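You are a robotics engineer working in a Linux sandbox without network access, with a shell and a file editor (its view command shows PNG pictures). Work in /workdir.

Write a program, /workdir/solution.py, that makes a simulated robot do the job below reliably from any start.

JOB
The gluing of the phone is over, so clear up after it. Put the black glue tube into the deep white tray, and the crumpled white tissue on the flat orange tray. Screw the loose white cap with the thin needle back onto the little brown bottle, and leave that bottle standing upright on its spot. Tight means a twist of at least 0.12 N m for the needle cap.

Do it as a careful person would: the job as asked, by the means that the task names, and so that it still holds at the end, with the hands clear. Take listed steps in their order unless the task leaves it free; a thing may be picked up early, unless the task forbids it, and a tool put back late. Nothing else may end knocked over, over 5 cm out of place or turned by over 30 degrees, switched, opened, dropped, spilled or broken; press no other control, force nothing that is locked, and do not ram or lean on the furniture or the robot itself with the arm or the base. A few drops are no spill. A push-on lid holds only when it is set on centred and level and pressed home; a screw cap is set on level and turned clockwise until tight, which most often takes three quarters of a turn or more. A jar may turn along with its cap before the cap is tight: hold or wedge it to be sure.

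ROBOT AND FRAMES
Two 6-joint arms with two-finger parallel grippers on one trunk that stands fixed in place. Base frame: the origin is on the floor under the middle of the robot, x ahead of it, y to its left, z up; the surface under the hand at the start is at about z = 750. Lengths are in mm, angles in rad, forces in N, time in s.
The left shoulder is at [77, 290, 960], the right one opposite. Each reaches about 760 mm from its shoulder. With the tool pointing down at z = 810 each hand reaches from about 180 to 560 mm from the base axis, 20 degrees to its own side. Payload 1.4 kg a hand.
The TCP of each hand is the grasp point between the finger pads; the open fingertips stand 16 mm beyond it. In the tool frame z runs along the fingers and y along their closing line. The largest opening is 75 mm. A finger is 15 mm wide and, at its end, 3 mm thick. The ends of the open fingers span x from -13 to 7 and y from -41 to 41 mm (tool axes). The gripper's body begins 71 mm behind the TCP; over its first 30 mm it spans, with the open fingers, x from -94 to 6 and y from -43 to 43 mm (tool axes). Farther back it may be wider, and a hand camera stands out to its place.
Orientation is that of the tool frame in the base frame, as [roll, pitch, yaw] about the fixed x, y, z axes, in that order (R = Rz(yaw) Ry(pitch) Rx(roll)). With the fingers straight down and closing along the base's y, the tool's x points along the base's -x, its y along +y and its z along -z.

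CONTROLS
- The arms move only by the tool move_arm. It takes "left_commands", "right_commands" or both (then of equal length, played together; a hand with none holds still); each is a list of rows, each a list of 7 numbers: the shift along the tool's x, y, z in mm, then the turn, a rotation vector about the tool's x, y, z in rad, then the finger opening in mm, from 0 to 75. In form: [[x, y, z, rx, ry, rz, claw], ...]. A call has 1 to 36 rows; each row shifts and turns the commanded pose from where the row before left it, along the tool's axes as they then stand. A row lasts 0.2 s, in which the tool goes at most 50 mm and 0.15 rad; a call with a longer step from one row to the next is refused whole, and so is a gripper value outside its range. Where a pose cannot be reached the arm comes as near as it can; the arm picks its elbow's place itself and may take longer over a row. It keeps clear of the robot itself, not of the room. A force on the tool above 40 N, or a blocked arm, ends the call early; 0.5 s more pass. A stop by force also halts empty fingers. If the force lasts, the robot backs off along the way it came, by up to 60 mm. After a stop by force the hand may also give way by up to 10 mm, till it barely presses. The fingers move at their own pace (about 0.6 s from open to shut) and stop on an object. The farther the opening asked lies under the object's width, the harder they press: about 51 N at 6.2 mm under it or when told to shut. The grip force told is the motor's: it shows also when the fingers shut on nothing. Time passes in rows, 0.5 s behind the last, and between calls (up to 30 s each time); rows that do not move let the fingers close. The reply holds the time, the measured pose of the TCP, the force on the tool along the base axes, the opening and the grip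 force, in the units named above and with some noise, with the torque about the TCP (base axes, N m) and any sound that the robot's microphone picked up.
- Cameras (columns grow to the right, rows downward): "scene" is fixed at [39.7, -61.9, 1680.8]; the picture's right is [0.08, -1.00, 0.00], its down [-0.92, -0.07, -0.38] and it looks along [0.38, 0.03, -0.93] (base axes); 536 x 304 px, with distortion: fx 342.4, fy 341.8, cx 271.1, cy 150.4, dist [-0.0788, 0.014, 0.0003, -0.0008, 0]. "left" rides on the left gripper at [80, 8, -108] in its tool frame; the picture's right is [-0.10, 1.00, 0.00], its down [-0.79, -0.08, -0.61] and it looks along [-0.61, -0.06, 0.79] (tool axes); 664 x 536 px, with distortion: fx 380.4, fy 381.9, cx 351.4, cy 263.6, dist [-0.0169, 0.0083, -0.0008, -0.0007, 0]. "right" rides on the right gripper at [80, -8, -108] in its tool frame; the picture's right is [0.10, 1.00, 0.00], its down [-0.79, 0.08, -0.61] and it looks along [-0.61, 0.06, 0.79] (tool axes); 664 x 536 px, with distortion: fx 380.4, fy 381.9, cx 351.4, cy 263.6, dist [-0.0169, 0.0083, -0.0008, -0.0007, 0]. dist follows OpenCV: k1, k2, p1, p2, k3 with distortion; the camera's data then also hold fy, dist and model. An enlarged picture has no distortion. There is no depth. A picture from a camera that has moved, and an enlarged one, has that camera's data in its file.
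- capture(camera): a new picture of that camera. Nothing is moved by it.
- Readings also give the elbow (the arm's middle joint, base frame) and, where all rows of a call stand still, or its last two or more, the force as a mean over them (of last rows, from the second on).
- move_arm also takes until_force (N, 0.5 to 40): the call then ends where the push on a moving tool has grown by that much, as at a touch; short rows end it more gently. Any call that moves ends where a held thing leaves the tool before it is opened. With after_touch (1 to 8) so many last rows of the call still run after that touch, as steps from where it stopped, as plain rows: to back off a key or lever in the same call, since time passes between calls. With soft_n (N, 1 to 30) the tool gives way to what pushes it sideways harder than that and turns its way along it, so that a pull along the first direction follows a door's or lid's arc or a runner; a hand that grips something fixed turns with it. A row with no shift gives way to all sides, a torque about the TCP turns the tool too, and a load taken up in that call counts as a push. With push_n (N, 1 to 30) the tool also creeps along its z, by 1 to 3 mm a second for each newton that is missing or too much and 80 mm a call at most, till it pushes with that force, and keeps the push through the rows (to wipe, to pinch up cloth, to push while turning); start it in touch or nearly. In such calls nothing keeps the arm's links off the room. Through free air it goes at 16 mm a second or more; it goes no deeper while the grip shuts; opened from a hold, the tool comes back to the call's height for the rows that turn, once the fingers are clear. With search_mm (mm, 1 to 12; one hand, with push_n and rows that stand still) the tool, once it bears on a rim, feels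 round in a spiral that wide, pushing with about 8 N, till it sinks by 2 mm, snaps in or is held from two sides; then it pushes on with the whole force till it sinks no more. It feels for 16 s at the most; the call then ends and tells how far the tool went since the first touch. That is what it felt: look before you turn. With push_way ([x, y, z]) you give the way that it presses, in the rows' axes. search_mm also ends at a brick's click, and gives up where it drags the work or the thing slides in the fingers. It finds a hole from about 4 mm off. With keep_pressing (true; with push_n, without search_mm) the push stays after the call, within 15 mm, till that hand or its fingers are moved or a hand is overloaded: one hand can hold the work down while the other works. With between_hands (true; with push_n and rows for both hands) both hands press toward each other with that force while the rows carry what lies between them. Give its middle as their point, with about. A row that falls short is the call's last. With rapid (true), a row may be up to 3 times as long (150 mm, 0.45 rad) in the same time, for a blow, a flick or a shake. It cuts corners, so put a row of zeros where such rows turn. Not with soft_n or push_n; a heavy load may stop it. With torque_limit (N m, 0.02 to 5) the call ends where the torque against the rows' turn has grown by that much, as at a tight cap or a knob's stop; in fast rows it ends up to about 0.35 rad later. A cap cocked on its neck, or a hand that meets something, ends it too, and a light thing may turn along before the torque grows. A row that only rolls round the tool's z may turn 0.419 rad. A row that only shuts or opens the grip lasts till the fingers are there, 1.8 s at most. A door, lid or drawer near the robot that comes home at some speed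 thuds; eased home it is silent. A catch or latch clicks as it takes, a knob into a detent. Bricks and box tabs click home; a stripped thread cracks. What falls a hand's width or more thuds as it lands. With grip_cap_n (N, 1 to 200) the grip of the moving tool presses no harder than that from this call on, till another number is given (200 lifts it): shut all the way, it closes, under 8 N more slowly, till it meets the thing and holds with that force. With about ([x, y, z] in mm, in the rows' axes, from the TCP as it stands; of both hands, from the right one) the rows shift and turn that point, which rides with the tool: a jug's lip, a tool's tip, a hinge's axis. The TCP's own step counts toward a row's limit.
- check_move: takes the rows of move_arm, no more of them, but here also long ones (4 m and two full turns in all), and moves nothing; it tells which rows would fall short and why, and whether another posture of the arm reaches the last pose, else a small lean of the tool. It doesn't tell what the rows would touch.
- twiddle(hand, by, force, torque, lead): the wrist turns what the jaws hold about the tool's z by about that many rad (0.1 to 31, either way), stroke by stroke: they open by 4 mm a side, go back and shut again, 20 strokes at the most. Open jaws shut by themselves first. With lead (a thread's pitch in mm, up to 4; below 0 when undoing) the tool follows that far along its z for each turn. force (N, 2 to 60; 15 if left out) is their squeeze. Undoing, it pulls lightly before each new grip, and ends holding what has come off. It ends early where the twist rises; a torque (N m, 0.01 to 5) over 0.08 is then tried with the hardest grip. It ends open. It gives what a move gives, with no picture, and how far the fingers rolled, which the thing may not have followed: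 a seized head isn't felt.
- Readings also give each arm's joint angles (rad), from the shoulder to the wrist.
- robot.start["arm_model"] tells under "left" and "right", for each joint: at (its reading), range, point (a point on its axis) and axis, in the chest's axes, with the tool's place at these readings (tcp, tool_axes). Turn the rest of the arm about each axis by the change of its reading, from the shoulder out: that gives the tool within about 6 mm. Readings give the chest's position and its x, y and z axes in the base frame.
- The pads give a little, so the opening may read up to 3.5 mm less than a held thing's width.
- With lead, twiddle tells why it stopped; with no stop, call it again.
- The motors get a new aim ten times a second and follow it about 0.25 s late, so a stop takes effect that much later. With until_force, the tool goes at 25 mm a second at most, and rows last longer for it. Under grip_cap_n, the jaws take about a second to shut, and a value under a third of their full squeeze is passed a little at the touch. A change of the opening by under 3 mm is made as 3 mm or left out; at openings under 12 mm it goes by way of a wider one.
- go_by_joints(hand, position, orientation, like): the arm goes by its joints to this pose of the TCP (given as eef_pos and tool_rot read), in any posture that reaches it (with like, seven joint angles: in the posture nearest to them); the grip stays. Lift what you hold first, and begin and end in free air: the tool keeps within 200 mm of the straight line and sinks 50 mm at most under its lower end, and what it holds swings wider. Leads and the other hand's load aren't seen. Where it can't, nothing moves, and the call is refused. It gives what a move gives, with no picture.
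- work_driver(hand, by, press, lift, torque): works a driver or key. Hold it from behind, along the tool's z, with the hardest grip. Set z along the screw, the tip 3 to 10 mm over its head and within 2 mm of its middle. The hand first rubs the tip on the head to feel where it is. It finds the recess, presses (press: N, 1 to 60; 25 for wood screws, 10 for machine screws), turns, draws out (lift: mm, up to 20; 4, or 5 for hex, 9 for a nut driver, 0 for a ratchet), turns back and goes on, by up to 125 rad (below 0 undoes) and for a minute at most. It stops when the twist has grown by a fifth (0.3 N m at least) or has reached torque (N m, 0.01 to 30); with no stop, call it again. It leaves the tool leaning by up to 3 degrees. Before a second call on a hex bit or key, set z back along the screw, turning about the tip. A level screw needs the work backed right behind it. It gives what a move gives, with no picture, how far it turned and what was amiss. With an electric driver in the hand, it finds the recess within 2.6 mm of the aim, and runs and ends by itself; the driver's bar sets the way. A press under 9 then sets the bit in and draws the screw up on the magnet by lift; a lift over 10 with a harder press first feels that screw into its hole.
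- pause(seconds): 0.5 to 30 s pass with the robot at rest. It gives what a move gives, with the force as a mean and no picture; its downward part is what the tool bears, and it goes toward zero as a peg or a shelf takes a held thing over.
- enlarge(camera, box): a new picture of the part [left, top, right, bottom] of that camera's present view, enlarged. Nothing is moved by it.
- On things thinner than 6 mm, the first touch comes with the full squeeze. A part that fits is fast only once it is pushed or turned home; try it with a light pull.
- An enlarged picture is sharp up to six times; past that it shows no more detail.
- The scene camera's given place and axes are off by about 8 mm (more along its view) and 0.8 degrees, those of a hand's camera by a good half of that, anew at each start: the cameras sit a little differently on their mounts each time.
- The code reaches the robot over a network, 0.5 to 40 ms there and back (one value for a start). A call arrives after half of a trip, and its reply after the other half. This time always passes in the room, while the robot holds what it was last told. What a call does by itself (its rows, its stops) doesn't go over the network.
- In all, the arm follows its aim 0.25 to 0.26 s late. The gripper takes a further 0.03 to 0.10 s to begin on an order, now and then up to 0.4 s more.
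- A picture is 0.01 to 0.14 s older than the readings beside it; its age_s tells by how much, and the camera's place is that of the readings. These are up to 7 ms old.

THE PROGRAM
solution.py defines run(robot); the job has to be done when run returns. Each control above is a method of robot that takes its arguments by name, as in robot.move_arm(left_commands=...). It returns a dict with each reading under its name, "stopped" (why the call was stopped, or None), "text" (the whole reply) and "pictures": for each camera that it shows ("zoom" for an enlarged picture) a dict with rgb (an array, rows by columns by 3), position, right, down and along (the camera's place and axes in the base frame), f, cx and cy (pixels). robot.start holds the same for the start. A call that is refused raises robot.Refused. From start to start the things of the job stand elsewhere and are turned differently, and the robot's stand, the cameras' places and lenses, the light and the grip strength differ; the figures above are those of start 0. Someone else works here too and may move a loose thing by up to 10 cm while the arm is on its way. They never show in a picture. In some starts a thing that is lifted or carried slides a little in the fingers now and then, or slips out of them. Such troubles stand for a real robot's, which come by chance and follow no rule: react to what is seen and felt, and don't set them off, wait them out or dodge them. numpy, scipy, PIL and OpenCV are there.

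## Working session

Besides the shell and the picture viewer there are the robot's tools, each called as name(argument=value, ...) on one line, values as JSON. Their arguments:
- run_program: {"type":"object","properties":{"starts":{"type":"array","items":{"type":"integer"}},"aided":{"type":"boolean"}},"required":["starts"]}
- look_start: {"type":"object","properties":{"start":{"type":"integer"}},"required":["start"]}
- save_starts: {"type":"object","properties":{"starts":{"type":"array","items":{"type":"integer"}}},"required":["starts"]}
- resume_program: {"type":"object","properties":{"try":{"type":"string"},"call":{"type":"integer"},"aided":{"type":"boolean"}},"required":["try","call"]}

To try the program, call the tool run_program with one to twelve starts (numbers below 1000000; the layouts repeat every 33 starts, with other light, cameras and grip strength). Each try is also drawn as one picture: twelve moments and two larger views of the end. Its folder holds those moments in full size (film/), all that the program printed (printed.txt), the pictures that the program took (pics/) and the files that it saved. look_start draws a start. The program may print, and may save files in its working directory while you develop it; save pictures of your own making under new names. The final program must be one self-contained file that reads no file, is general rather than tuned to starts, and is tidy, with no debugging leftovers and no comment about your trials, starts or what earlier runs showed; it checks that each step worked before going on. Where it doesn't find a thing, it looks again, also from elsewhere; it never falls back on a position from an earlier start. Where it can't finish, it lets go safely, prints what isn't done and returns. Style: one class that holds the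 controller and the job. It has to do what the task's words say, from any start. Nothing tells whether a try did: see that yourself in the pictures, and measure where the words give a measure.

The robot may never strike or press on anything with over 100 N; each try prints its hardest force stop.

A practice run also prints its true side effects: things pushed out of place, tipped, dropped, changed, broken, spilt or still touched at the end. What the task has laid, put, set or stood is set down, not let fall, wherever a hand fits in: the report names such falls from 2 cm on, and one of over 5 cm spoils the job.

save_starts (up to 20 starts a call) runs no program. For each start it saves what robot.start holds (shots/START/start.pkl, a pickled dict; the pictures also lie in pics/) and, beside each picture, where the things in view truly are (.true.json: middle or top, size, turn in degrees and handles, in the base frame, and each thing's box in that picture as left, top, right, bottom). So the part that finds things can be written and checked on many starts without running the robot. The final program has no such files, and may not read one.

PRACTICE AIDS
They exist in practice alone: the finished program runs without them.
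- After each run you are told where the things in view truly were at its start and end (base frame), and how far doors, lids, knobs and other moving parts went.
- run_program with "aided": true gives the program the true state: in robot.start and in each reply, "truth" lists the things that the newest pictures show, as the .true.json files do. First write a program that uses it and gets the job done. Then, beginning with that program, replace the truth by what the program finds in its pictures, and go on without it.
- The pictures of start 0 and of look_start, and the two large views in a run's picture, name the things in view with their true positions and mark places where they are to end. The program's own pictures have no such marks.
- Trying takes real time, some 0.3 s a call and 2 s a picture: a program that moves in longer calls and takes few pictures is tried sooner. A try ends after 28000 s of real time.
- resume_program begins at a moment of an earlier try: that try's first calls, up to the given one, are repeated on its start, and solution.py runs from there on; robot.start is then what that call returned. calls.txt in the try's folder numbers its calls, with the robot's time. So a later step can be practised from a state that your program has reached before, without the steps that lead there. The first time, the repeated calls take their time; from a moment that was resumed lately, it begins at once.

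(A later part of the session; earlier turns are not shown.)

```bash
cd /workdir && sed -n 1360,1689p solution.py
```

```text
        guesses = [view.tool @ self.frame([0, 0, 11], [0, tilt, 0]) @ self.frame([0, 0, -11]) @ load.pose
                   for tilt in np.radians(tilts)]
        fits = [self.find_cap(view, guesses, reach, (3, 1.5, 5, 0.03, 0.1), self.covered(view)) for reach in (2, 8)]
        pose, share, _ = max(fits, key=lambda fit: fit[1])
        if share < 0.5 or not self.holds(hand):
            raise BadHold("the cap is not seen to sit well in the fingers")
        load.pose = np.linalg.inv(view.tool) @ pose
        if -load.pose[2, 2] < np.cos(ASLANT):
            raise BadHold("the cap sits aslant in the fingers")
        return pose

    def note_bottle(self, hand, pose, share, score):
        """Takes in a close sighting of the bottle that stands free. After a poor one, it is sought from higher up."""
        if share < 0.55 or score < 0.8:
            here = self.true_tool(hand)
            self.line(hand, self.raised(hand, here, max(self.bench + 130 - here[2, 3], 0)), pace=0.5, rest=1)
            self.see(hand, BROWN_BOTTLE)
            raise Setback("the bottle has been moved")
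        self.things[BROWN_BOTTLE] = self.frame(pose[:3, 3])

    def set_cap_on(self, hand):
        load = self.arms[hand].load
        self.see_held_cap(hand, self.zoom(hand, self.carry(self.true_tool(hand), [0, 0, 6]), 70), range(-20, 21, 4))
        neck = self.where(BROWN_BOTTLE)[:3, 3] + 49 * UP
        run = self.arc(hand, load.pose, neck)
        if len(run) < 3:
            raise BadHold(f"the {hand} hand does not reach the bottle")
        turn = self.bearing((run[1] @ load.pose)[:3, 0])
        self.strap = turn + np.pi

        def aim(gap):
            return self.frame(neck + shifts[0] + gap * UP, UP * turn) @ np.linalg.inv(load.pose)

        # The picture tells least about the way along its view, so that is where the neck is sought after a miss.
        shifts = list(np.outer([0, 0, -1.1, 1.1, -2, 2], np.cross(run[1][:3, 1], UP)))
        self.travel(hand, self.raised(hand, aim(0), 38), pace=0.7)
        for gap in (18, 8, *[2.5] * 22):
            cap = self.true_tool(hand) @ load.pose
            view = self.zoom(hand, (self.carry(cap, 15 * UP) + neck - 25 * UP) / 2, 80 + (cap[2, 3] - neck[2]) / 2)
            cap = self.see_held_cap(hand, view, (0, 4, -4, 8, -8))
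            hidden = self.covered(view, self.solids(NEEDLE_CAP, cap))
            bottle, share, score = self.find_bottle(view, self.where(BROWN_BOTTLE)[:3, 3], 12, hidden)
            self.note_bottle(hand, bottle, share, score)
            neck = self.carry(bottle, 49 * UP)
            aside, over = np.linalg.norm((cap[:3, 3] - neck - shifts[0])[:2]), cap[2, 3] - neck[2]
            if over < -1.6 and aside < 4:
                break
            if over < 0.8:
                self.inch(hand, self.shifted(self.true_tool(hand), 4 * UP))
                shifts = shifts[1:] + shifts[:1] if aside < 1 else shifts
            if 0.8 < over < 4.5 and aside < 0.9 and cap[2, 2] > 0.999:
                self.inch(hand, aim(-5))
            else:
                self.settle(hand, aim(gap), 0.5)
        else:
            self.line(hand, self.shifted(self.true_tool(hand), 20 * UP), pace=0.3, rest=1)
            raise BadHold("the cap does not go over the neck")
        self.stand, self.arms[hand].load = self.things[BROWN_BOTTLE][:3, 3], None
        del self.things[NEEDLE_CAP]
        self.stroke(hand, cap)

    def turning(self, hand, cap, most):
        """Tool poses that turn the cap clockwise about its upright axis, as far as the arm reaches."""
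        here, poses = self.true_tool(hand), []
        for turn in np.arange(0.1, most, 0.1):
            poses.append(self.frame(cap[:3, 3], -UP * turn) @ self.frame(-cap[:3, 3]) @ here)
            if not self.reaches(hand, poses[-1]):
                return poses[:-1]
        return poses

    def stroke(self, hand, cap):
        """Turns the gripped cap on the standing bottle, which a light push keeps from turning along."""
        before = self.heading(self.true_tool(hand))
        try:
            postures = self.postures(hand, self.turning(hand, cap, 4.2))
            self.follow(hand, [self.joints(hand)], pace=0.1, rest=1, press=PRESS)
            self.follow(hand, postures, rest=1, press=PRESS)
        finally:
            self.strap += self.heading(self.true_tool(hand)) - before
        self.relax(hand)

    def see_strap(self, view, cap):
        """Corrects the way that the strap is thought to point, where the picture clearly shows it elsewhere."""
        small = self.shrunk(view, min(1.0, 3.0 / self.scale(view, cap[:3, 3])))
        strap, ways = self.cap_maps(small, self.scale(small, cap[:3, 3]))[1], self.strap + np.arange(72) * np.pi / 36
        points = np.array([self.carry(self.frame(cap[:3, 3], UP * (way + np.pi)), TETHER[1:]) for way in ways])
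        scores = self.sample(cv2.copyMakeBorder(strap * ~self.covered(small), 1, 1, 1, 1, cv2.BORDER_CONSTANT),
                             self.project(small, points) + 1).mean(1)
        if scores.max() > scores[0] + 0.3:
            self.strap = ways[scores.argmax()]

    def see_capped(self, hand, load=None):
        """The cap on the bottle, which stands free or is gripped by it as this load, and how high its foot sits."""
        def on(bottle, height=SEATED):
            return bottle @ self.frame(height * UP, UP * (self.strap + np.pi))

        def under(cap, reach):
            hidden = self.covered(view, self.solids(NEEDLE_CAP, cap))
            return self.find_bottle(view, self.carry(cap, -SEATED * UP), reach, hidden, 0.1 if load else 0.03)

        load = load or self.arms[hand].load
        guess = self.true_tool(hand) @ load.pose if load else on(self.frame(self.where(BROWN_BOTTLE)[:3, 3]))
        view, self.strap = self.zoom(hand, self.carry(guess, -5 * UP), 85), self.bearing(-guess[:3, 0])
        bottle, shown, score = under(on(under(guess, 6 if load else 12)[0]), 3)
        if not load:
            self.note_bottle(hand, bottle, shown, score)
        cap, share = self.best_fit(view, CAP, [on(bottle, SEATED + 1)], (0.7, 0.7, 3, 0.03, 0.03), self.covered(view))
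        self.see_strap(view, cap)
        seat = (np.linalg.inv(bottle) @ cap)[:3, 3]
        if min(share, shown) < 0.5 or np.linalg.norm(seat[:2]) > 2.5 or seat[2] > 47.5:
            raise Lost("the cap is not seen on the bottle")
        if load:
            load.pose = np.linalg.inv(view.tool) @ on(bottle, seat[2])
            return on(bottle, seat[2]), seat[2]
        return self.frame(cap[:3, 3], UP * (self.strap + np.pi)), seat[2]

    def grip_capped(self):
        """Grips the cap on the bottle from above, with the strap between the fingers, and ahead if that can be."""
        cap, options = self.frame(self.where(BROWN_BOTTLE)[:3, 3] + 44 * UP), []
        for hand in HANDS:
            run = self.arc(hand, np.linalg.inv(self.pinch(np.eye(4), 0, 0, 0)), cap[:3, 3])
            for k, pose in enumerate(run[1:], 1):
                off = abs(self.wrap(self.heading(pose) - self.strap))
                if min(off, np.pi - off) < 0.5:
                    cost = k - len(run) + 12 * (off > 1) + 4 * min(off, np.pi - off) + 8 * self.arms[hand].parked
                    options.append((cost, hand, self.heading(pose), off < 1))
        if not options:
            raise Setback("no hand can grip the cap on the bottle")
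        _, hand, heading, ahead = min(options)
        self.make_way(hand)
        self.arms[hand].opening = 36
        self.travel(hand, self.raised(hand, self.pinch(cap, heading, 0, 0), 44))
        for height in (14, 5):
            cap = self.see_capped(hand)[0]
            if abs(self.wrap(heading - self.strap - np.pi * (not ahead))) > 0.75:
                raise Setback("the strap points another way than thought")
            self.line(hand, self.shifted(self.pinch(cap, heading, 0, 0), height * UP), pace=0.3, rest=1)
        cap = self.see_capped(hand)[0]
        self.shut_on_cap(hand, self.pinch(cap, heading, 0, 0))
        return hand, ahead, Bag(name=BROWN_BOTTLE, pose=np.linalg.inv(self.true_tool(hand)) @ cap)

    def screw_down(self):
        """Turns the cap until it is all but down, then lifts the bottle by it."""
        for _ in range(8):
            hand, ahead, load = self.grip_capped()
            cap, height = self.see_capped(hand, load)
            if height > SEATED + 0.9 or not ahead:
                self.stroke(hand, cap)
                cap, height = self.see_capped(hand, load)
            self.things[BROWN_BOTTLE] = self.frame(self.carry(cap, -height * UP))
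            if ahead and height < SEATED + 1.6:
                self.arms[hand].load, load.home = load, self.true_tool(hand)
                self.line(hand, self.raised(hand, load.home, 15), pace=0.2, rest=1)
                self.see_capped(hand)
                return hand
            self.release_cap(hand)
        raise Setback("the cap does not go down")

    def release_cap(self, hand):
        self.relax(hand)
        self.grip(hand, 36)
        self.withdraw(hand, 46)

    def clasp(self, hand, cap):
        """The level tool pose that has the foot of the bottle that hangs from this cap between the fingers."""
        heading = self.bearing(cap[:3, 3] - self.arms[hand].points[0])
        return self.tool(self.carry(cap, (15 - SEATED) * UP), heading, np.pi / 2) @ self.frame([0, 0, -2])

    def meeting(self, hand):
        """Where this hand can turn the cap while the other one, clear of it and of the strap, holds the bottle."""
        helper, load, here = HANDS[hand == "left"], self.arms[hand].load, self.things[BROWN_BOTTLE][:3, 3]
        side = self.arms[hand].side
        middle = np.array([330, 200 * side, self.bench])
        for share, height in product(np.linspace(0, 1, 5), (115, 140, 165, 190)):
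            cap = self.frame(here + share * (middle - here) + (height + SEATED) * UP)
            clasp = self.clasp(helper, cap)
            cap = cap @ self.frame(turn=UP * (self.heading(clasp) + np.pi - 1.15 * side + WRING / 2))
            poses = [cap @ self.frame(turn=-UP * angle) @ np.linalg.inv(load.pose) for angle in (-0.1, 0, WRING / 2)]
            approach = [clasp @ self.frame([0, 0, z]) for z in (5, -55)]
            if self.reaches(hand, *poses) and self.reaches(helper, *approach) and not any(
                    self.risk(self.hull(pose, 60), [BROWN_BOTTLE]) for pose in approach):
                return poses[1]
        raise Setback("the hands cannot meet at the bottle")

    def wring(self, hand, helper):
        """One stroke of the cap against the helper's hold. Friction cancels out of the two readings of the twist."""
        clasp = self.clasp(helper, self.see_capped(hand)[0])
        self.line(helper, clasp, pace=0.3, rest=1)
        self.line(helper, clasp, pace=0.3, rest=1)
        self.grip(helper, 38)
        self.grip(helper, 0, grip_cap_n=45)
        if not 25 < self.state[helper + "_opening"] < 34:
            raise Setback("the fingers missed the bottle")
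        for pose in self.turning(hand, self.true_tool(hand) @ self.arms[hand].load.pose, WRING):
            self.line(hand, pose, pace=0.5, rest=2)
            self.twist = max(self.twist, (self.state[hand + "_torque"][2] - self.state[helper + "_torque"][2]) / 2)
            if self.twist > TWIST:
                break
        self.grip(helper, 60)

    def tighten(self, hand):
        """The other hand holds the hanging bottle while its cap is turned until the twist has risen."""
        helper, start = HANDS[hand == "left"], self.meeting(hand)
        self.travel(hand, start, pace=0.7)
        clasp = self.clasp(helper, self.see_capped(hand)[0])
        ready = clasp @ self.frame([0, 0, -55])
        entry = self.tool(ready[:3, 3] + 70 * UP - 70 * clasp[:3, 2], self.heading(clasp), 0.8)
        self.arms[helper].opening = 60
        self.swing(helper, entry)
        self.swing(helper, ready)
        try:
            for _ in range(6):
                self.wring(hand, helper)
                self.line(helper, ready, pace=0.4, rest=1)
                self.line(hand, start, pace=0.7, rest=1)
                if self.twist > TWIST:
                    break
        except (Setback, self.robot.Refused):
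            self.grip(helper, 60)
            self.line(helper, ready, pace=0.4)
            raise
        finally:
            self.swing(helper, entry)
            self.park(helper)

    def stand_bottle(self, hand):
        """Sets the bottle back on its spot."""
        load, place = self.arms[hand].load, self.things[BROWN_BOTTLE][:3, 3]
        self.make_way(hand)
        if np.linalg.norm(place - self.stand) < 40:
            place = self.stand
        self.see_capped(hand)
        now = self.heading(self.true_tool(hand))
        run = self.arc(hand, load.pose, place + SEATED * UP)
        if not run:
            raise Setback("the bottle's spot is out of reach")
        pose = min(run, key=lambda pose: abs(self.wrap(self.heading(pose) - now)) +
                   self.risk(self.solids(NEEDLE_CAP, pose @ load.pose)[1], [BROWN_BOTTLE]) / 20)
        self.travel(hand, self.raised(hand, pose, 25), pace=0.7)
        self.line(hand, self.shifted(pose, 7 * UP), pace=0.2, rest=1)
        self.touch(hand)
        self.strap = self.bearing(-(self.true_tool(hand) @ load.pose)[:3, 0])
        self.things[BROWN_BOTTLE], self.arms[hand].load = self.frame(place), None
        self.release_cap(hand)

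    def cap_bottle(self):
        """One try at capping the bottle, from wherever the last one ended. Tells whether it is done."""
        hand = self.holder() or (NEEDLE_CAP in self.things and self.take_cap())
        if hand and self.arms[hand].load.name == NEEDLE_CAP:
            self.twist = 0.0
            self.set_cap_on(hand)
            self.release_cap(hand)
        hand = self.holder() or self.screw_down()
        if self.twist < TWIST:
            self.tighten(hand)
        self.stand_bottle(hand)
        return self.see_capped(hand)[1] < SEATED + 1.2 and self.twist > 0.7 * TWIST

    # ---------------------------------------------------------------- the job

    def recover(self, empty=False):
        """Notes what has slipped out and clears the hands, also of their loads if asked or a survey is due."""
        for hand in HANDS:
            arm = self.arms[hand]
            if arm.load and self.holds(hand):
                if empty or self.lost:
                    anew = arm.load.name == NEEDLE_CAP and not self.lost
                    self.lay(hand, self.cap_berth(hand) if anew else arm.load.home)
            elif not arm.parked:
                if arm.load:
                    self.things[arm.load.name][:2, 3] = self.true_tool(hand)[:2, 3]
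                    self.fallen.add(arm.load.name)
                arm.load = None
                self.relax(hand)
                self.grip(hand, max(arm.opening, 48))
                height = self.true_tool(hand)[2, 3] - self.bench
                if height < TALLEST:
                    self.withdraw(hand, max(40, TALLEST + 5 - height))

    def persist(self, step, *arguments, tries=12):
        """Repeats a step until it tells that it is done. Every third try starts afresh with empty hands."""
        trouble = None
        for count in range(tries):
            try:
                if trouble:
                    self.recover(isinstance(trouble, BadHold) or count % 3 == 0)
                trouble = None
                if step(*arguments):
                    return True
            except (Setback, self.robot.Refused, *SENSELESS) as setback:
                print(f"Setback: {setback}")
                trouble, self.lost = setback, self.lost or isinstance(setback, Lost)
        return False

    def prepare(self):
        views = [self.look(hand) for hand in HANDS] + self.survey()
        self.calibrate(views)
        self.take_stock(views)
        return True

    def attend(self, step, *arguments):
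        """A step of the job, after a new survey if a thing has been lost."""
        if self.lost:
            self.take_stock(self.survey())
        return step(*arguments)

    def clear_hands(self):
        self.recover(empty=True)
        return True

    def retire(self):
        for hand in HANDS:
            self.park(hand)
        return True

    def work(self):
        steps = {"the glue tube is not in the white tray": (self.bring, TUBE, WHITE_TRAY),
                 "the tissue is not on the orange tray": (self.bring, TISSUE, ORANGE_TRAY),
                 "the cap is not tight on the standing bottle": (self.cap_bottle,)}
        ready, undone = self.persist(self.prepare, tries=3), []
        for words, step in steps.items():
            if not (ready and self.persist(self.attend, *step)):
                undone.append(words)
                ready = ready and self.persist(self.clear_hands, tries=3)
        self.persist(self.retire, tries=3)
        print("Not done: " + "; ".join(undone) if undone else "Done.")


def run(robot):
    ClearUp(robot).work()
```

```bash
cd /workdir && ls runs/061_start227 | head; ls runs/061_start227/pics | wc -l; head -5 runs/061_start227/calls.txt | cut -c1-250; awk '{print}' runs/061_start227/calls.txt | cut -c1-110 | sed -n 95,200p; cat mont.py
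```

```text
calls.txt
film
film.png
pics
printed.txt
solution.py
660
1 0.1 s capture
2 0.1 s capture
3 3.1 s move_arm
4 4.8 s move_arm
5 4.8 s capture
95 147.2 s move_arm
96 147.2 s capture
97 149.0 s move_arm
98 149.0 s capture
99 152.6 s move_arm
100 152.6 s capture
101 155.8 s move_arm
102 155.8 s capture
103 155.9 s enlarge
104 157.8 s move_arm
105 157.9 s capture
106 160.0 s move_arm
107 160.0 s capture
108 161.8 s move_arm
109 161.8 s capture
110 165.9 s move_arm
111 166.8 s move_arm
112 167.9 s move_arm
113 169.9 s move_arm
114 170.6 s go_by_joints
115 171.7 s move_arm
116 174.0 s move_arm
117 179.7 s move_arm
118 180.8 s move_arm
119 181.9 s move_arm
120 183.2 s move_arm
121 183.3 s capture
122 183.4 s capture
123 186.6 s move_arm
124 186.6 s capture
125 188.6 s move_arm
126 188.6 s capture
127 188.7 s enlarge
128 190.8 s move_arm
129 190.8 s capture
130 192.6 s move_arm
131 192.6 s capture
132 198.5 s move_arm
133 202.5 s move_arm
134 202.5 s capture
135 204.3 s move_arm
136 204.3 s capture
137 206.0 s move_arm
138 207.1 s move_arm
139 208.0 s move_arm
140 209.3 s move_arm
141 211.3 s move_arm
142 212.0 s go_by_joints
143 212.9 s move_arm
144 215.8 s move_arm
145 217.2 s move_arm
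146 220.9 s move_arm
147 220.9 s capture
148 223.9 s move_arm
149 223.9 s capture
150 225.7 s move_arm
151 225.7 s capture
152 227.5 s move_arm
153 227.5 s capture
154 229.2 s move_arm
155 229.3 s capture
156 233.2 s move_arm
157 234.1 s move_arm
158 235.2 s move_arm
159 237.1 s move_arm
160 237.9 s go_by_joints
161 239.0 s move_arm
162 240.1 s move_arm
163 241.2 s move_arm
164 242.4 s move_arm
165 243.5 s move_arm
166 244.8 s move_arm
167 244.8 s capture
168 247.8 s move_arm
169 247.8 s capture
170 249.6 s move_arm
171 249.6 s capture
172 251.3 s move_arm
173 251.3 s capture
174 253.1 s move_arm
175 253.1 s capture
176 254.0 s go_by_joints
177 254.9 s move_arm
178 259.7 s move_arm
179 262.0 s move_arm
180 262.0 s capture
181 264.0 s move_arm
182 264.0 s capture
183 267.1 s move_arm
184 267.1 s capture
185 270.1 s move_arm
186 270.1 s capture
187 273.9 s move_arm
188 273.9 s capture
189 276.8 s move_arm
190 276.9 s capture
191 276.9 s enlarge
192 276.9 s enlarge
193 278.9 s move_arm
194 278.9 s capture
195 282.3 s move_arm
196 282.3 s capture
197 286.4 s move_arm
198 286.4 s capture
199 286.5 s enlarge
200 289.9 s move_arm
import sys,cv2,numpy as np,glob
d=sys.argv[1]; ims=[]
for n in sys.argv[2:]:
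    f=glob.glob(f'runs/{d}/pics/{int(n):03d}_*.png')[0]; im=cv2.resize(cv2.imread(f),(400,323),interpolation=cv2.INTER_AREA)
    cv2.putText(im,n,(5,20),0,.7,(0,0,255),2); ims.append(im)
while len(ims)%4: ims.append(ims[0]*0)
cv2.imwrite('/tmp/m.png',np.vstack([np.hstack(ims[i:i+4]) for i in range(0,len(ims),4)]))
```

```bash
cd /workdir && ls runs/061_start227/pics | grep png | tr '\n' ' ' | cut -c1-3000; python3 mont.py 061_start227 134 136 147 149 151 153 155 167 169 171 173 175
```

```text
000_left.png 000_right.png 000_scene.png 001_left.png 002_right.png 005_left.png 008_left.png 010_left.png 013_left.png 014_zoom.png 015_zoom.png 017_left.png 020_left.png 021_zoom.png 023_left.png 026_left.png 028_left.png 032_right.png 034_right.png 035_zoom.png 036_zoom.png 039_right.png 041_right.png 044_right.png 046_right.png 048_right.png 051_right.png 053_right.png 054_zoom.png 055_zoom.png 056_zoom.png 060_left.png 063_left.png 074_left.png 087_left.png 088_left.png 090_left.png 091_zoom.png 094_left.png 107_left.png 109_left.png 111_left.png 113_left.png 116_left.png 118_left.png 120_left.png 121_zoom.png 124_left.png 126_left.png 128_left.png 142_left.png 143_left.png 145_left.png 147_left.png 148_zoom.png 151_left.png 153_left.png 157_right.png 159_right.png 171_right.png 173_right.png 175_right.png 178_right.png 180_right.png 193_right.png 195_right.png 197_right.png 199_right.png 202_right.png 207_left.png 209_left.png 212_left.png 214_left.png 216_left.png 218_left.png 219_zoom.png 220_zoom.png 222_left.png 225_left.png 227_left.png 228_zoom.png 231_right.png 233_right.png 236_right.png 238_right.png 240_right.png 242_right.png 244_right.png 246_right.png 249_right.png 250_zoom.png 251_zoom.png 257_left.png 259_left.png 261_left.png 263_left.png 264_zoom.png 266_left.png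 268_left.png 271_left.png 273_left.png 275_left.png 276_zoom.png 279_right.png 281_right.png 282_zoom.png 283_zoom.png 285_right.png 286_zoom.png 289_right.png 290_zoom.png 292_right.png 294_right.png 296_right.png 298_right.png 300_right.png 301_zoom.png 302_zoom.png 303_zoom.png 309_left.png 311_left.png 313_left.png 315_left.png 317_left.png 320_left.png 322_left.png 324_left.png 326_left.png 329_right.png 331_right.png 333_right.png 336_right.png 337_zoom.png 339_right.png 341_right.png 343_right.png 345_right.png 347_right.png 353_left.png 355_left.png 357_left.png 359_left.png 361_left.png 363_left.png 365_left.png 368_left.png 370_left.png 371_zoom.png 374_right.png 376_right.png 378_right.png 380_right.png 381_zoom.png 383_right.png 385_right.png 388_right.png 390_right.png 392_right.png 398_left.png 400_left.png 402_left.png 404_left.png 406_left.png 408_left.png 410_left.png 412_left.png 414_left.png 415_zoom.png 419_right.png 421_right.png 423_right.png 425_right.png 426_zoom.png 428_right.png 430_right.png 432_right.png 434_right.png 436_right.png 442_left.png 444_left.png 446_left.png 448_left.png 450_left.png 452_left.png 454_left.png 456_left.png 458_left.png 459_zoom.png 463_right.png 465_right.png 466_zoom.png 467_zoom.png 469_right.png 471_right.png 473_right.png 475_right.png 477_right.png 479_right.png 481_right.png 487_left.png 489_left.png 491_left.png 493_left.png 495_left.png 497_left.png 499_left.png 501_left.png 503_left.png 506_right.png 509_right.png 510_zoom.png 511_zoom.png 513_right.png 514_zoom.png 516_right.png 517_zoom.png 519_right.png 521_right.png 523_right.png 525_right.png 527_right.png 528_zoom.png 529_zoom.png 530_zoom.png 5Traceback (most recent call last):
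  File "/workdir/mont.py", line 4, in <module>
    f=glob.glob(f'runs/{d}/pics/{int(n):03d}_*.png')[0]; im=cv2.resize(cv2.imread(f),(400,323),interpolation=cv2.INTER_AREA)
      ~~~~~~~~~~~~~~~~~~~~~~~~~~~~~~~~~~~~~~~~~~~~~~^^^
IndexError: list index out of range
```

View /tmp/m.png

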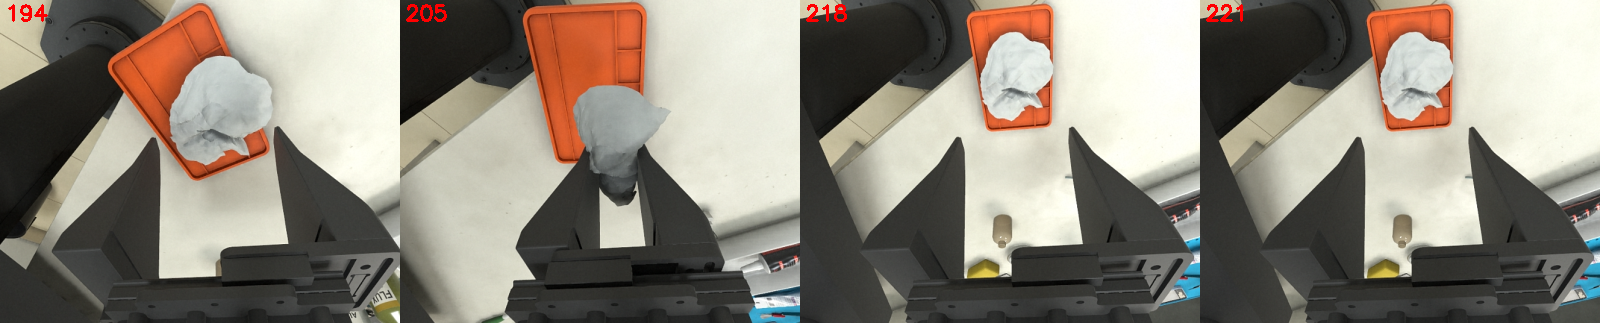

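```bash
cd /workdir && python3 mont.py 061_start227 107 109 113 116 118 120 128 142 143 145 151 153 157 159 171 173 175 178 180 193 195 197 199 202
```

```text
(no output)
```

View /tmp/m.png

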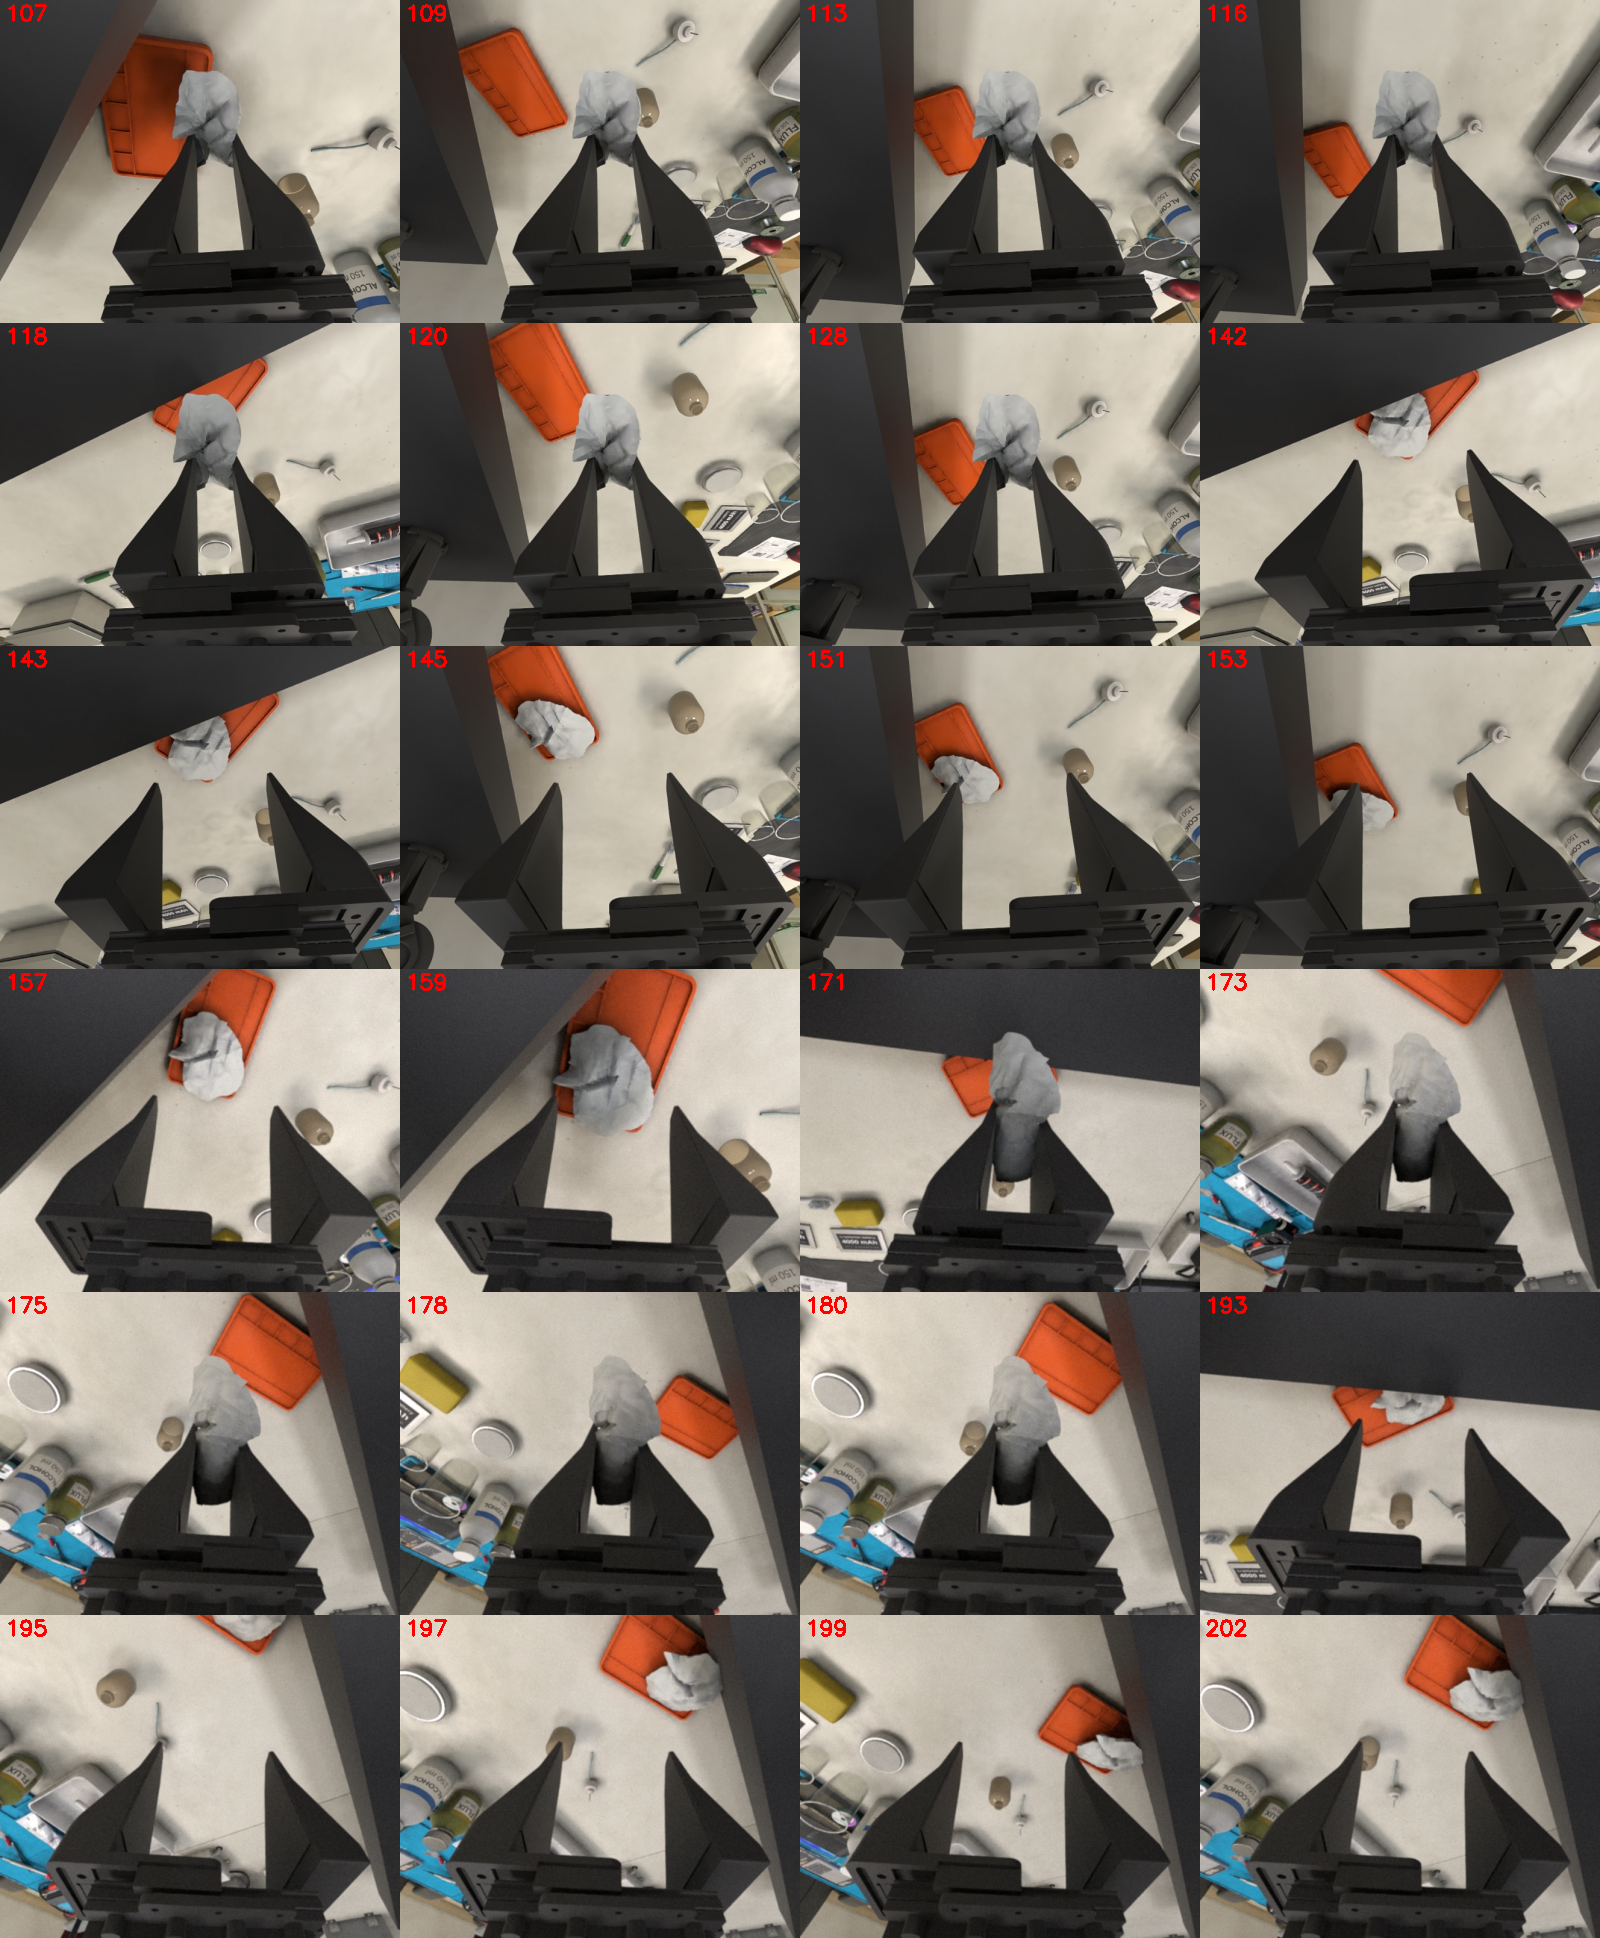

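```bash
cd /workdir && ls runs/061_start227/pics | grep png | tr '\n' ' ' | cut -c3000-; awk '{print}' runs/061_start227/calls.txt | cut -c1-110 | sed -n 560,760p | tr '\n' ';'
```

```text
536_left.png 538_left.png 540_left.png 542_left.png 544_left.png 546_left.png 548_left.png 550_left.png 552_left.png 555_right.png 557_right.png 559_right.png 561_right.png 564_right.png 566_right.png 568_right.png 570_right.png 572_right.png 577_left.png 579_left.png 581_left.png 583_left.png 586_left.png 588_left.png 590_left.png 592_left.png 594_left.png 595_zoom.png 598_right.png 600_right.png 601_zoom.png 602_zoom.png 604_right.png 606_right.png 607_zoom.png 609_right.png 611_right.png 613_right.png 615_right.png 617_right.png 618_zoom.png 619_zoom.png 620_zoom.png 626_left.png 628_left.png 630_left.png 632_left.png 634_left.png 636_left.png 638_left.png 640_left.png 642_left.png 643_zoom.png 646_right.png 648_right.png 650_right.png 651_zoom.png 653_right.png 654_zoom.png 656_right.png 659_right.png 661_right.png 663_right.png 665_right.png 666_zoom.png 668_zoom.png 670_zoom.png 672_zoom.png 677_zoom.png 689_zoom.png 692_zoom.png 698_zoom.png 704_zoom.png 709_zoom.png 711_zoom.png 713_right.png 715_right.png 717_right.png 719_right.png 721_right.png 751_left.png 753_left.png 755_left.png 757_left.png 759_left.png 761_left.png 763_left.png 765_left.png 767_left.png 768_zoom.png 771_right.png 773_right.png 775_right.png 777_right.png 778_zoom.png 780_right.png 783_right.png 785_right.png 787_right.png 789_right.png 791_zoom.png 793_right.png 797_zoom.png 799_right.png 803_zoom.png 805_right.png 
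560 910.5 s capture;561 913.5 s move_arm;562 913.5 s capture;563 915.5 s move_arm;564 915.5 s capture;565 918.9 s move_arm;566 918.9 s capture;567 923.0 s move_arm;568 923.0 s capture;569 923.1 s enlarge;570 923.1 s enlarge;571 923.2 s enlarge;572 938.7 s go_by_joints;573 939.7 s move_arm;574 943.0 s move_arm;575 945.3 s move_arm;576 945.3 s capture;577 947.3 s move_arm;578 947.3 s capture;579 950.5 s move_arm;580 950.5 s capture;581 953.4 s move_arm;582 953.4 s capture;583 957.2 s move_arm;584 957.2 s capture;585 960.2 s move_arm;586 960.2 s capture;587 962.1 s move_arm;588 962.1 s capture;589 965.5 s move_arm;590 965.5 s capture;591 969.7 s move_arm;592 969.7 s capture;593 969.8 s enlarge;594 973.1 s move_arm;595 975.5 s move_arm;596 975.5 s capture;597 977.4 s move_arm;598 977.4 s capture;599 980.6 s move_arm;600 980.6 s capture;601 980.6 s enlarge;602 983.6 s move_arm;603 983.6 s capture;604 983.7 s enlarge;605 987.5 s move_arm;606 987.5 s capture;607 990.2 s move_arm;608 990.2 s capture;609 992.2 s move_arm;610 992.2 s capture;611 995.6 s move_arm;612 995.6 s capture;613 999.8 s move_arm;614 999.8 s capture;615 999.8 s enlarge;616 1020.9 s move_arm;617 1020.9 s enlarge;618 1022.3 s move_arm;619 1022.3 s enlarge;620 1023.5 s move_arm;621 1023.6 s enlarge;622 1024.8 s move_arm;623 1026.7 s move_arm;624 1027.4 s go_by_joints;625 1028.5 s move_arm;626 1028.6 s enlarge;627 1029.6 s move_arm;628 1030.5 s move_arm;629 1031.6 s move_arm;630 1032.5 s move_arm;631 1033.7 s move_arm;632 1034.6 s move_arm;633 1035.5 s move_arm;634 1036.5 s move_arm;635 1038.0 s move_arm;636 1039.1 s move_arm;637 1040.2 s move_arm;638 1040.3 s enlarge;639 1048.0 s move_arm;640 1048.0 s enlarge;641 1049.6 s move_arm;642 1050.5 s move_arm;643 1051.6 s move_arm;644 1052.6 s move_arm;645 1053.5 s move_arm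;646 1053.5 s enlarge;647 1054.9 s move_arm;648 1055.8 s move_arm;649 1057.0 s move_arm;650 1057.9 s move_arm;651 1058.8 s move_arm;652 1058.8 s enlarge;653 1060.2 s move_arm;654 1061.1 s move_arm;655 1062.1 s move_arm;656 1063.0 s move_arm;657 1063.0 s enlarge;658 1064.4 s move_arm;659 1064.4 s enlarge;660 1066.2 s move_arm;661 1066.2 s capture;662 1071.5 s move_arm;663 1071.5 s capture;664 1073.7 s move_arm;665 1073.7 s capture;666 1075.9 s move_arm;667 1075.9 s capture;668 1077.9 s move_arm;669 1077.9 s capture;670 1081.0 s move_arm;671 1081.9 s move_arm;672 1083.2 s move_arm;673 1084.2 s move_arm;674 1085.5 s move_arm;675 1086.4 s move_arm;676 1087.7 s move_arm;677 1088.7 s move_arm;678 1090.0 s move_arm;679 1090.9 s move_arm;680 1092.2 s move_arm;681 1093.5 s move_arm;682 1094.5 s move_arm;683 1095.8 s move_arm;684 1096.7 s move_arm;685 1098.1 s move_arm;686 1099.4 s move_arm;687 1100.3 s move_arm;688 1101.2 s move_arm;689 1103.2 s move_arm;690 1103.9 s go_by_joints;691 1105.0 s move_arm;692 1106.2 s move_arm;693 1107.3 s move_arm;694 1108.4 s move_arm;695 1109.7 s move_arm;696 1114.7 s move_arm;697 1117.0 s move_arm;698 1117.0 s capture;699 1119.0 s move_arm;700 1119.0 s capture;701 1122.2 s move_arm;702 1122.2 s capture;703 1125.2 s move_arm;704 1125.2 s capture;705 1129.0 s move_arm;706 1129.0 s capture;707 1132.0 s move_arm;708 1132.0 s capture;709 1133.9 s move_arm;710 1134.0 s capture;711 1137.3 s move_arm;712 1137.3 s capture;713 1141.5 s move_arm;714 1141.5 s capture;715 1141.6 s enlarge;716 1145.0 s move_arm;717 1147.3 s move_arm;718 1147.3 s capture;719 1149.3 s move_arm;720 1149.3 s capture;721 1152.5 s move_arm;722 1152.5 s capture;723 1155.4 s move_arm;724 1155.4 s capture;725 1155.5 s enlarge;726 1159.5 s move_arm;727 1159.5 s capture;728 1162.3 s move_arm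;729 1162.3 s capture;730 1164.2 s move_arm;731 1164.2 s capture;732 1167.6 s move_arm;733 1167.6 s capture;734 1171.8 s move_arm;735 1171.8 s capture;736 1194.2 s move_arm;737 1194.2 s enlarge;738 1195.5 s move_arm;739 1195.5 s capture;740 1196.3 s go_by_joints;741 1197.5 s move_arm;742 1199.0 s move_arm;743 1199.1 s enlarge;744 1200.4 s move_arm;745 1200.4 s capture;746 1201.2 s go_by_joints;747 1202.3 s move_arm;748 1204.3 s move_arm;749 1204.3 s enlarge;750 1205.6 s move_arm;751 1205.7 s capture;752 1206.5 s go_by_joints;753 1207.6 s move_arm;754 1213.3 s move_arm;
```

```bash
cd /workdir && python3 mont.py 061_start227 668 670 677 689 692 698 704 709 711 713 715 717 719 721 791 793
```

```text
(no output)
```

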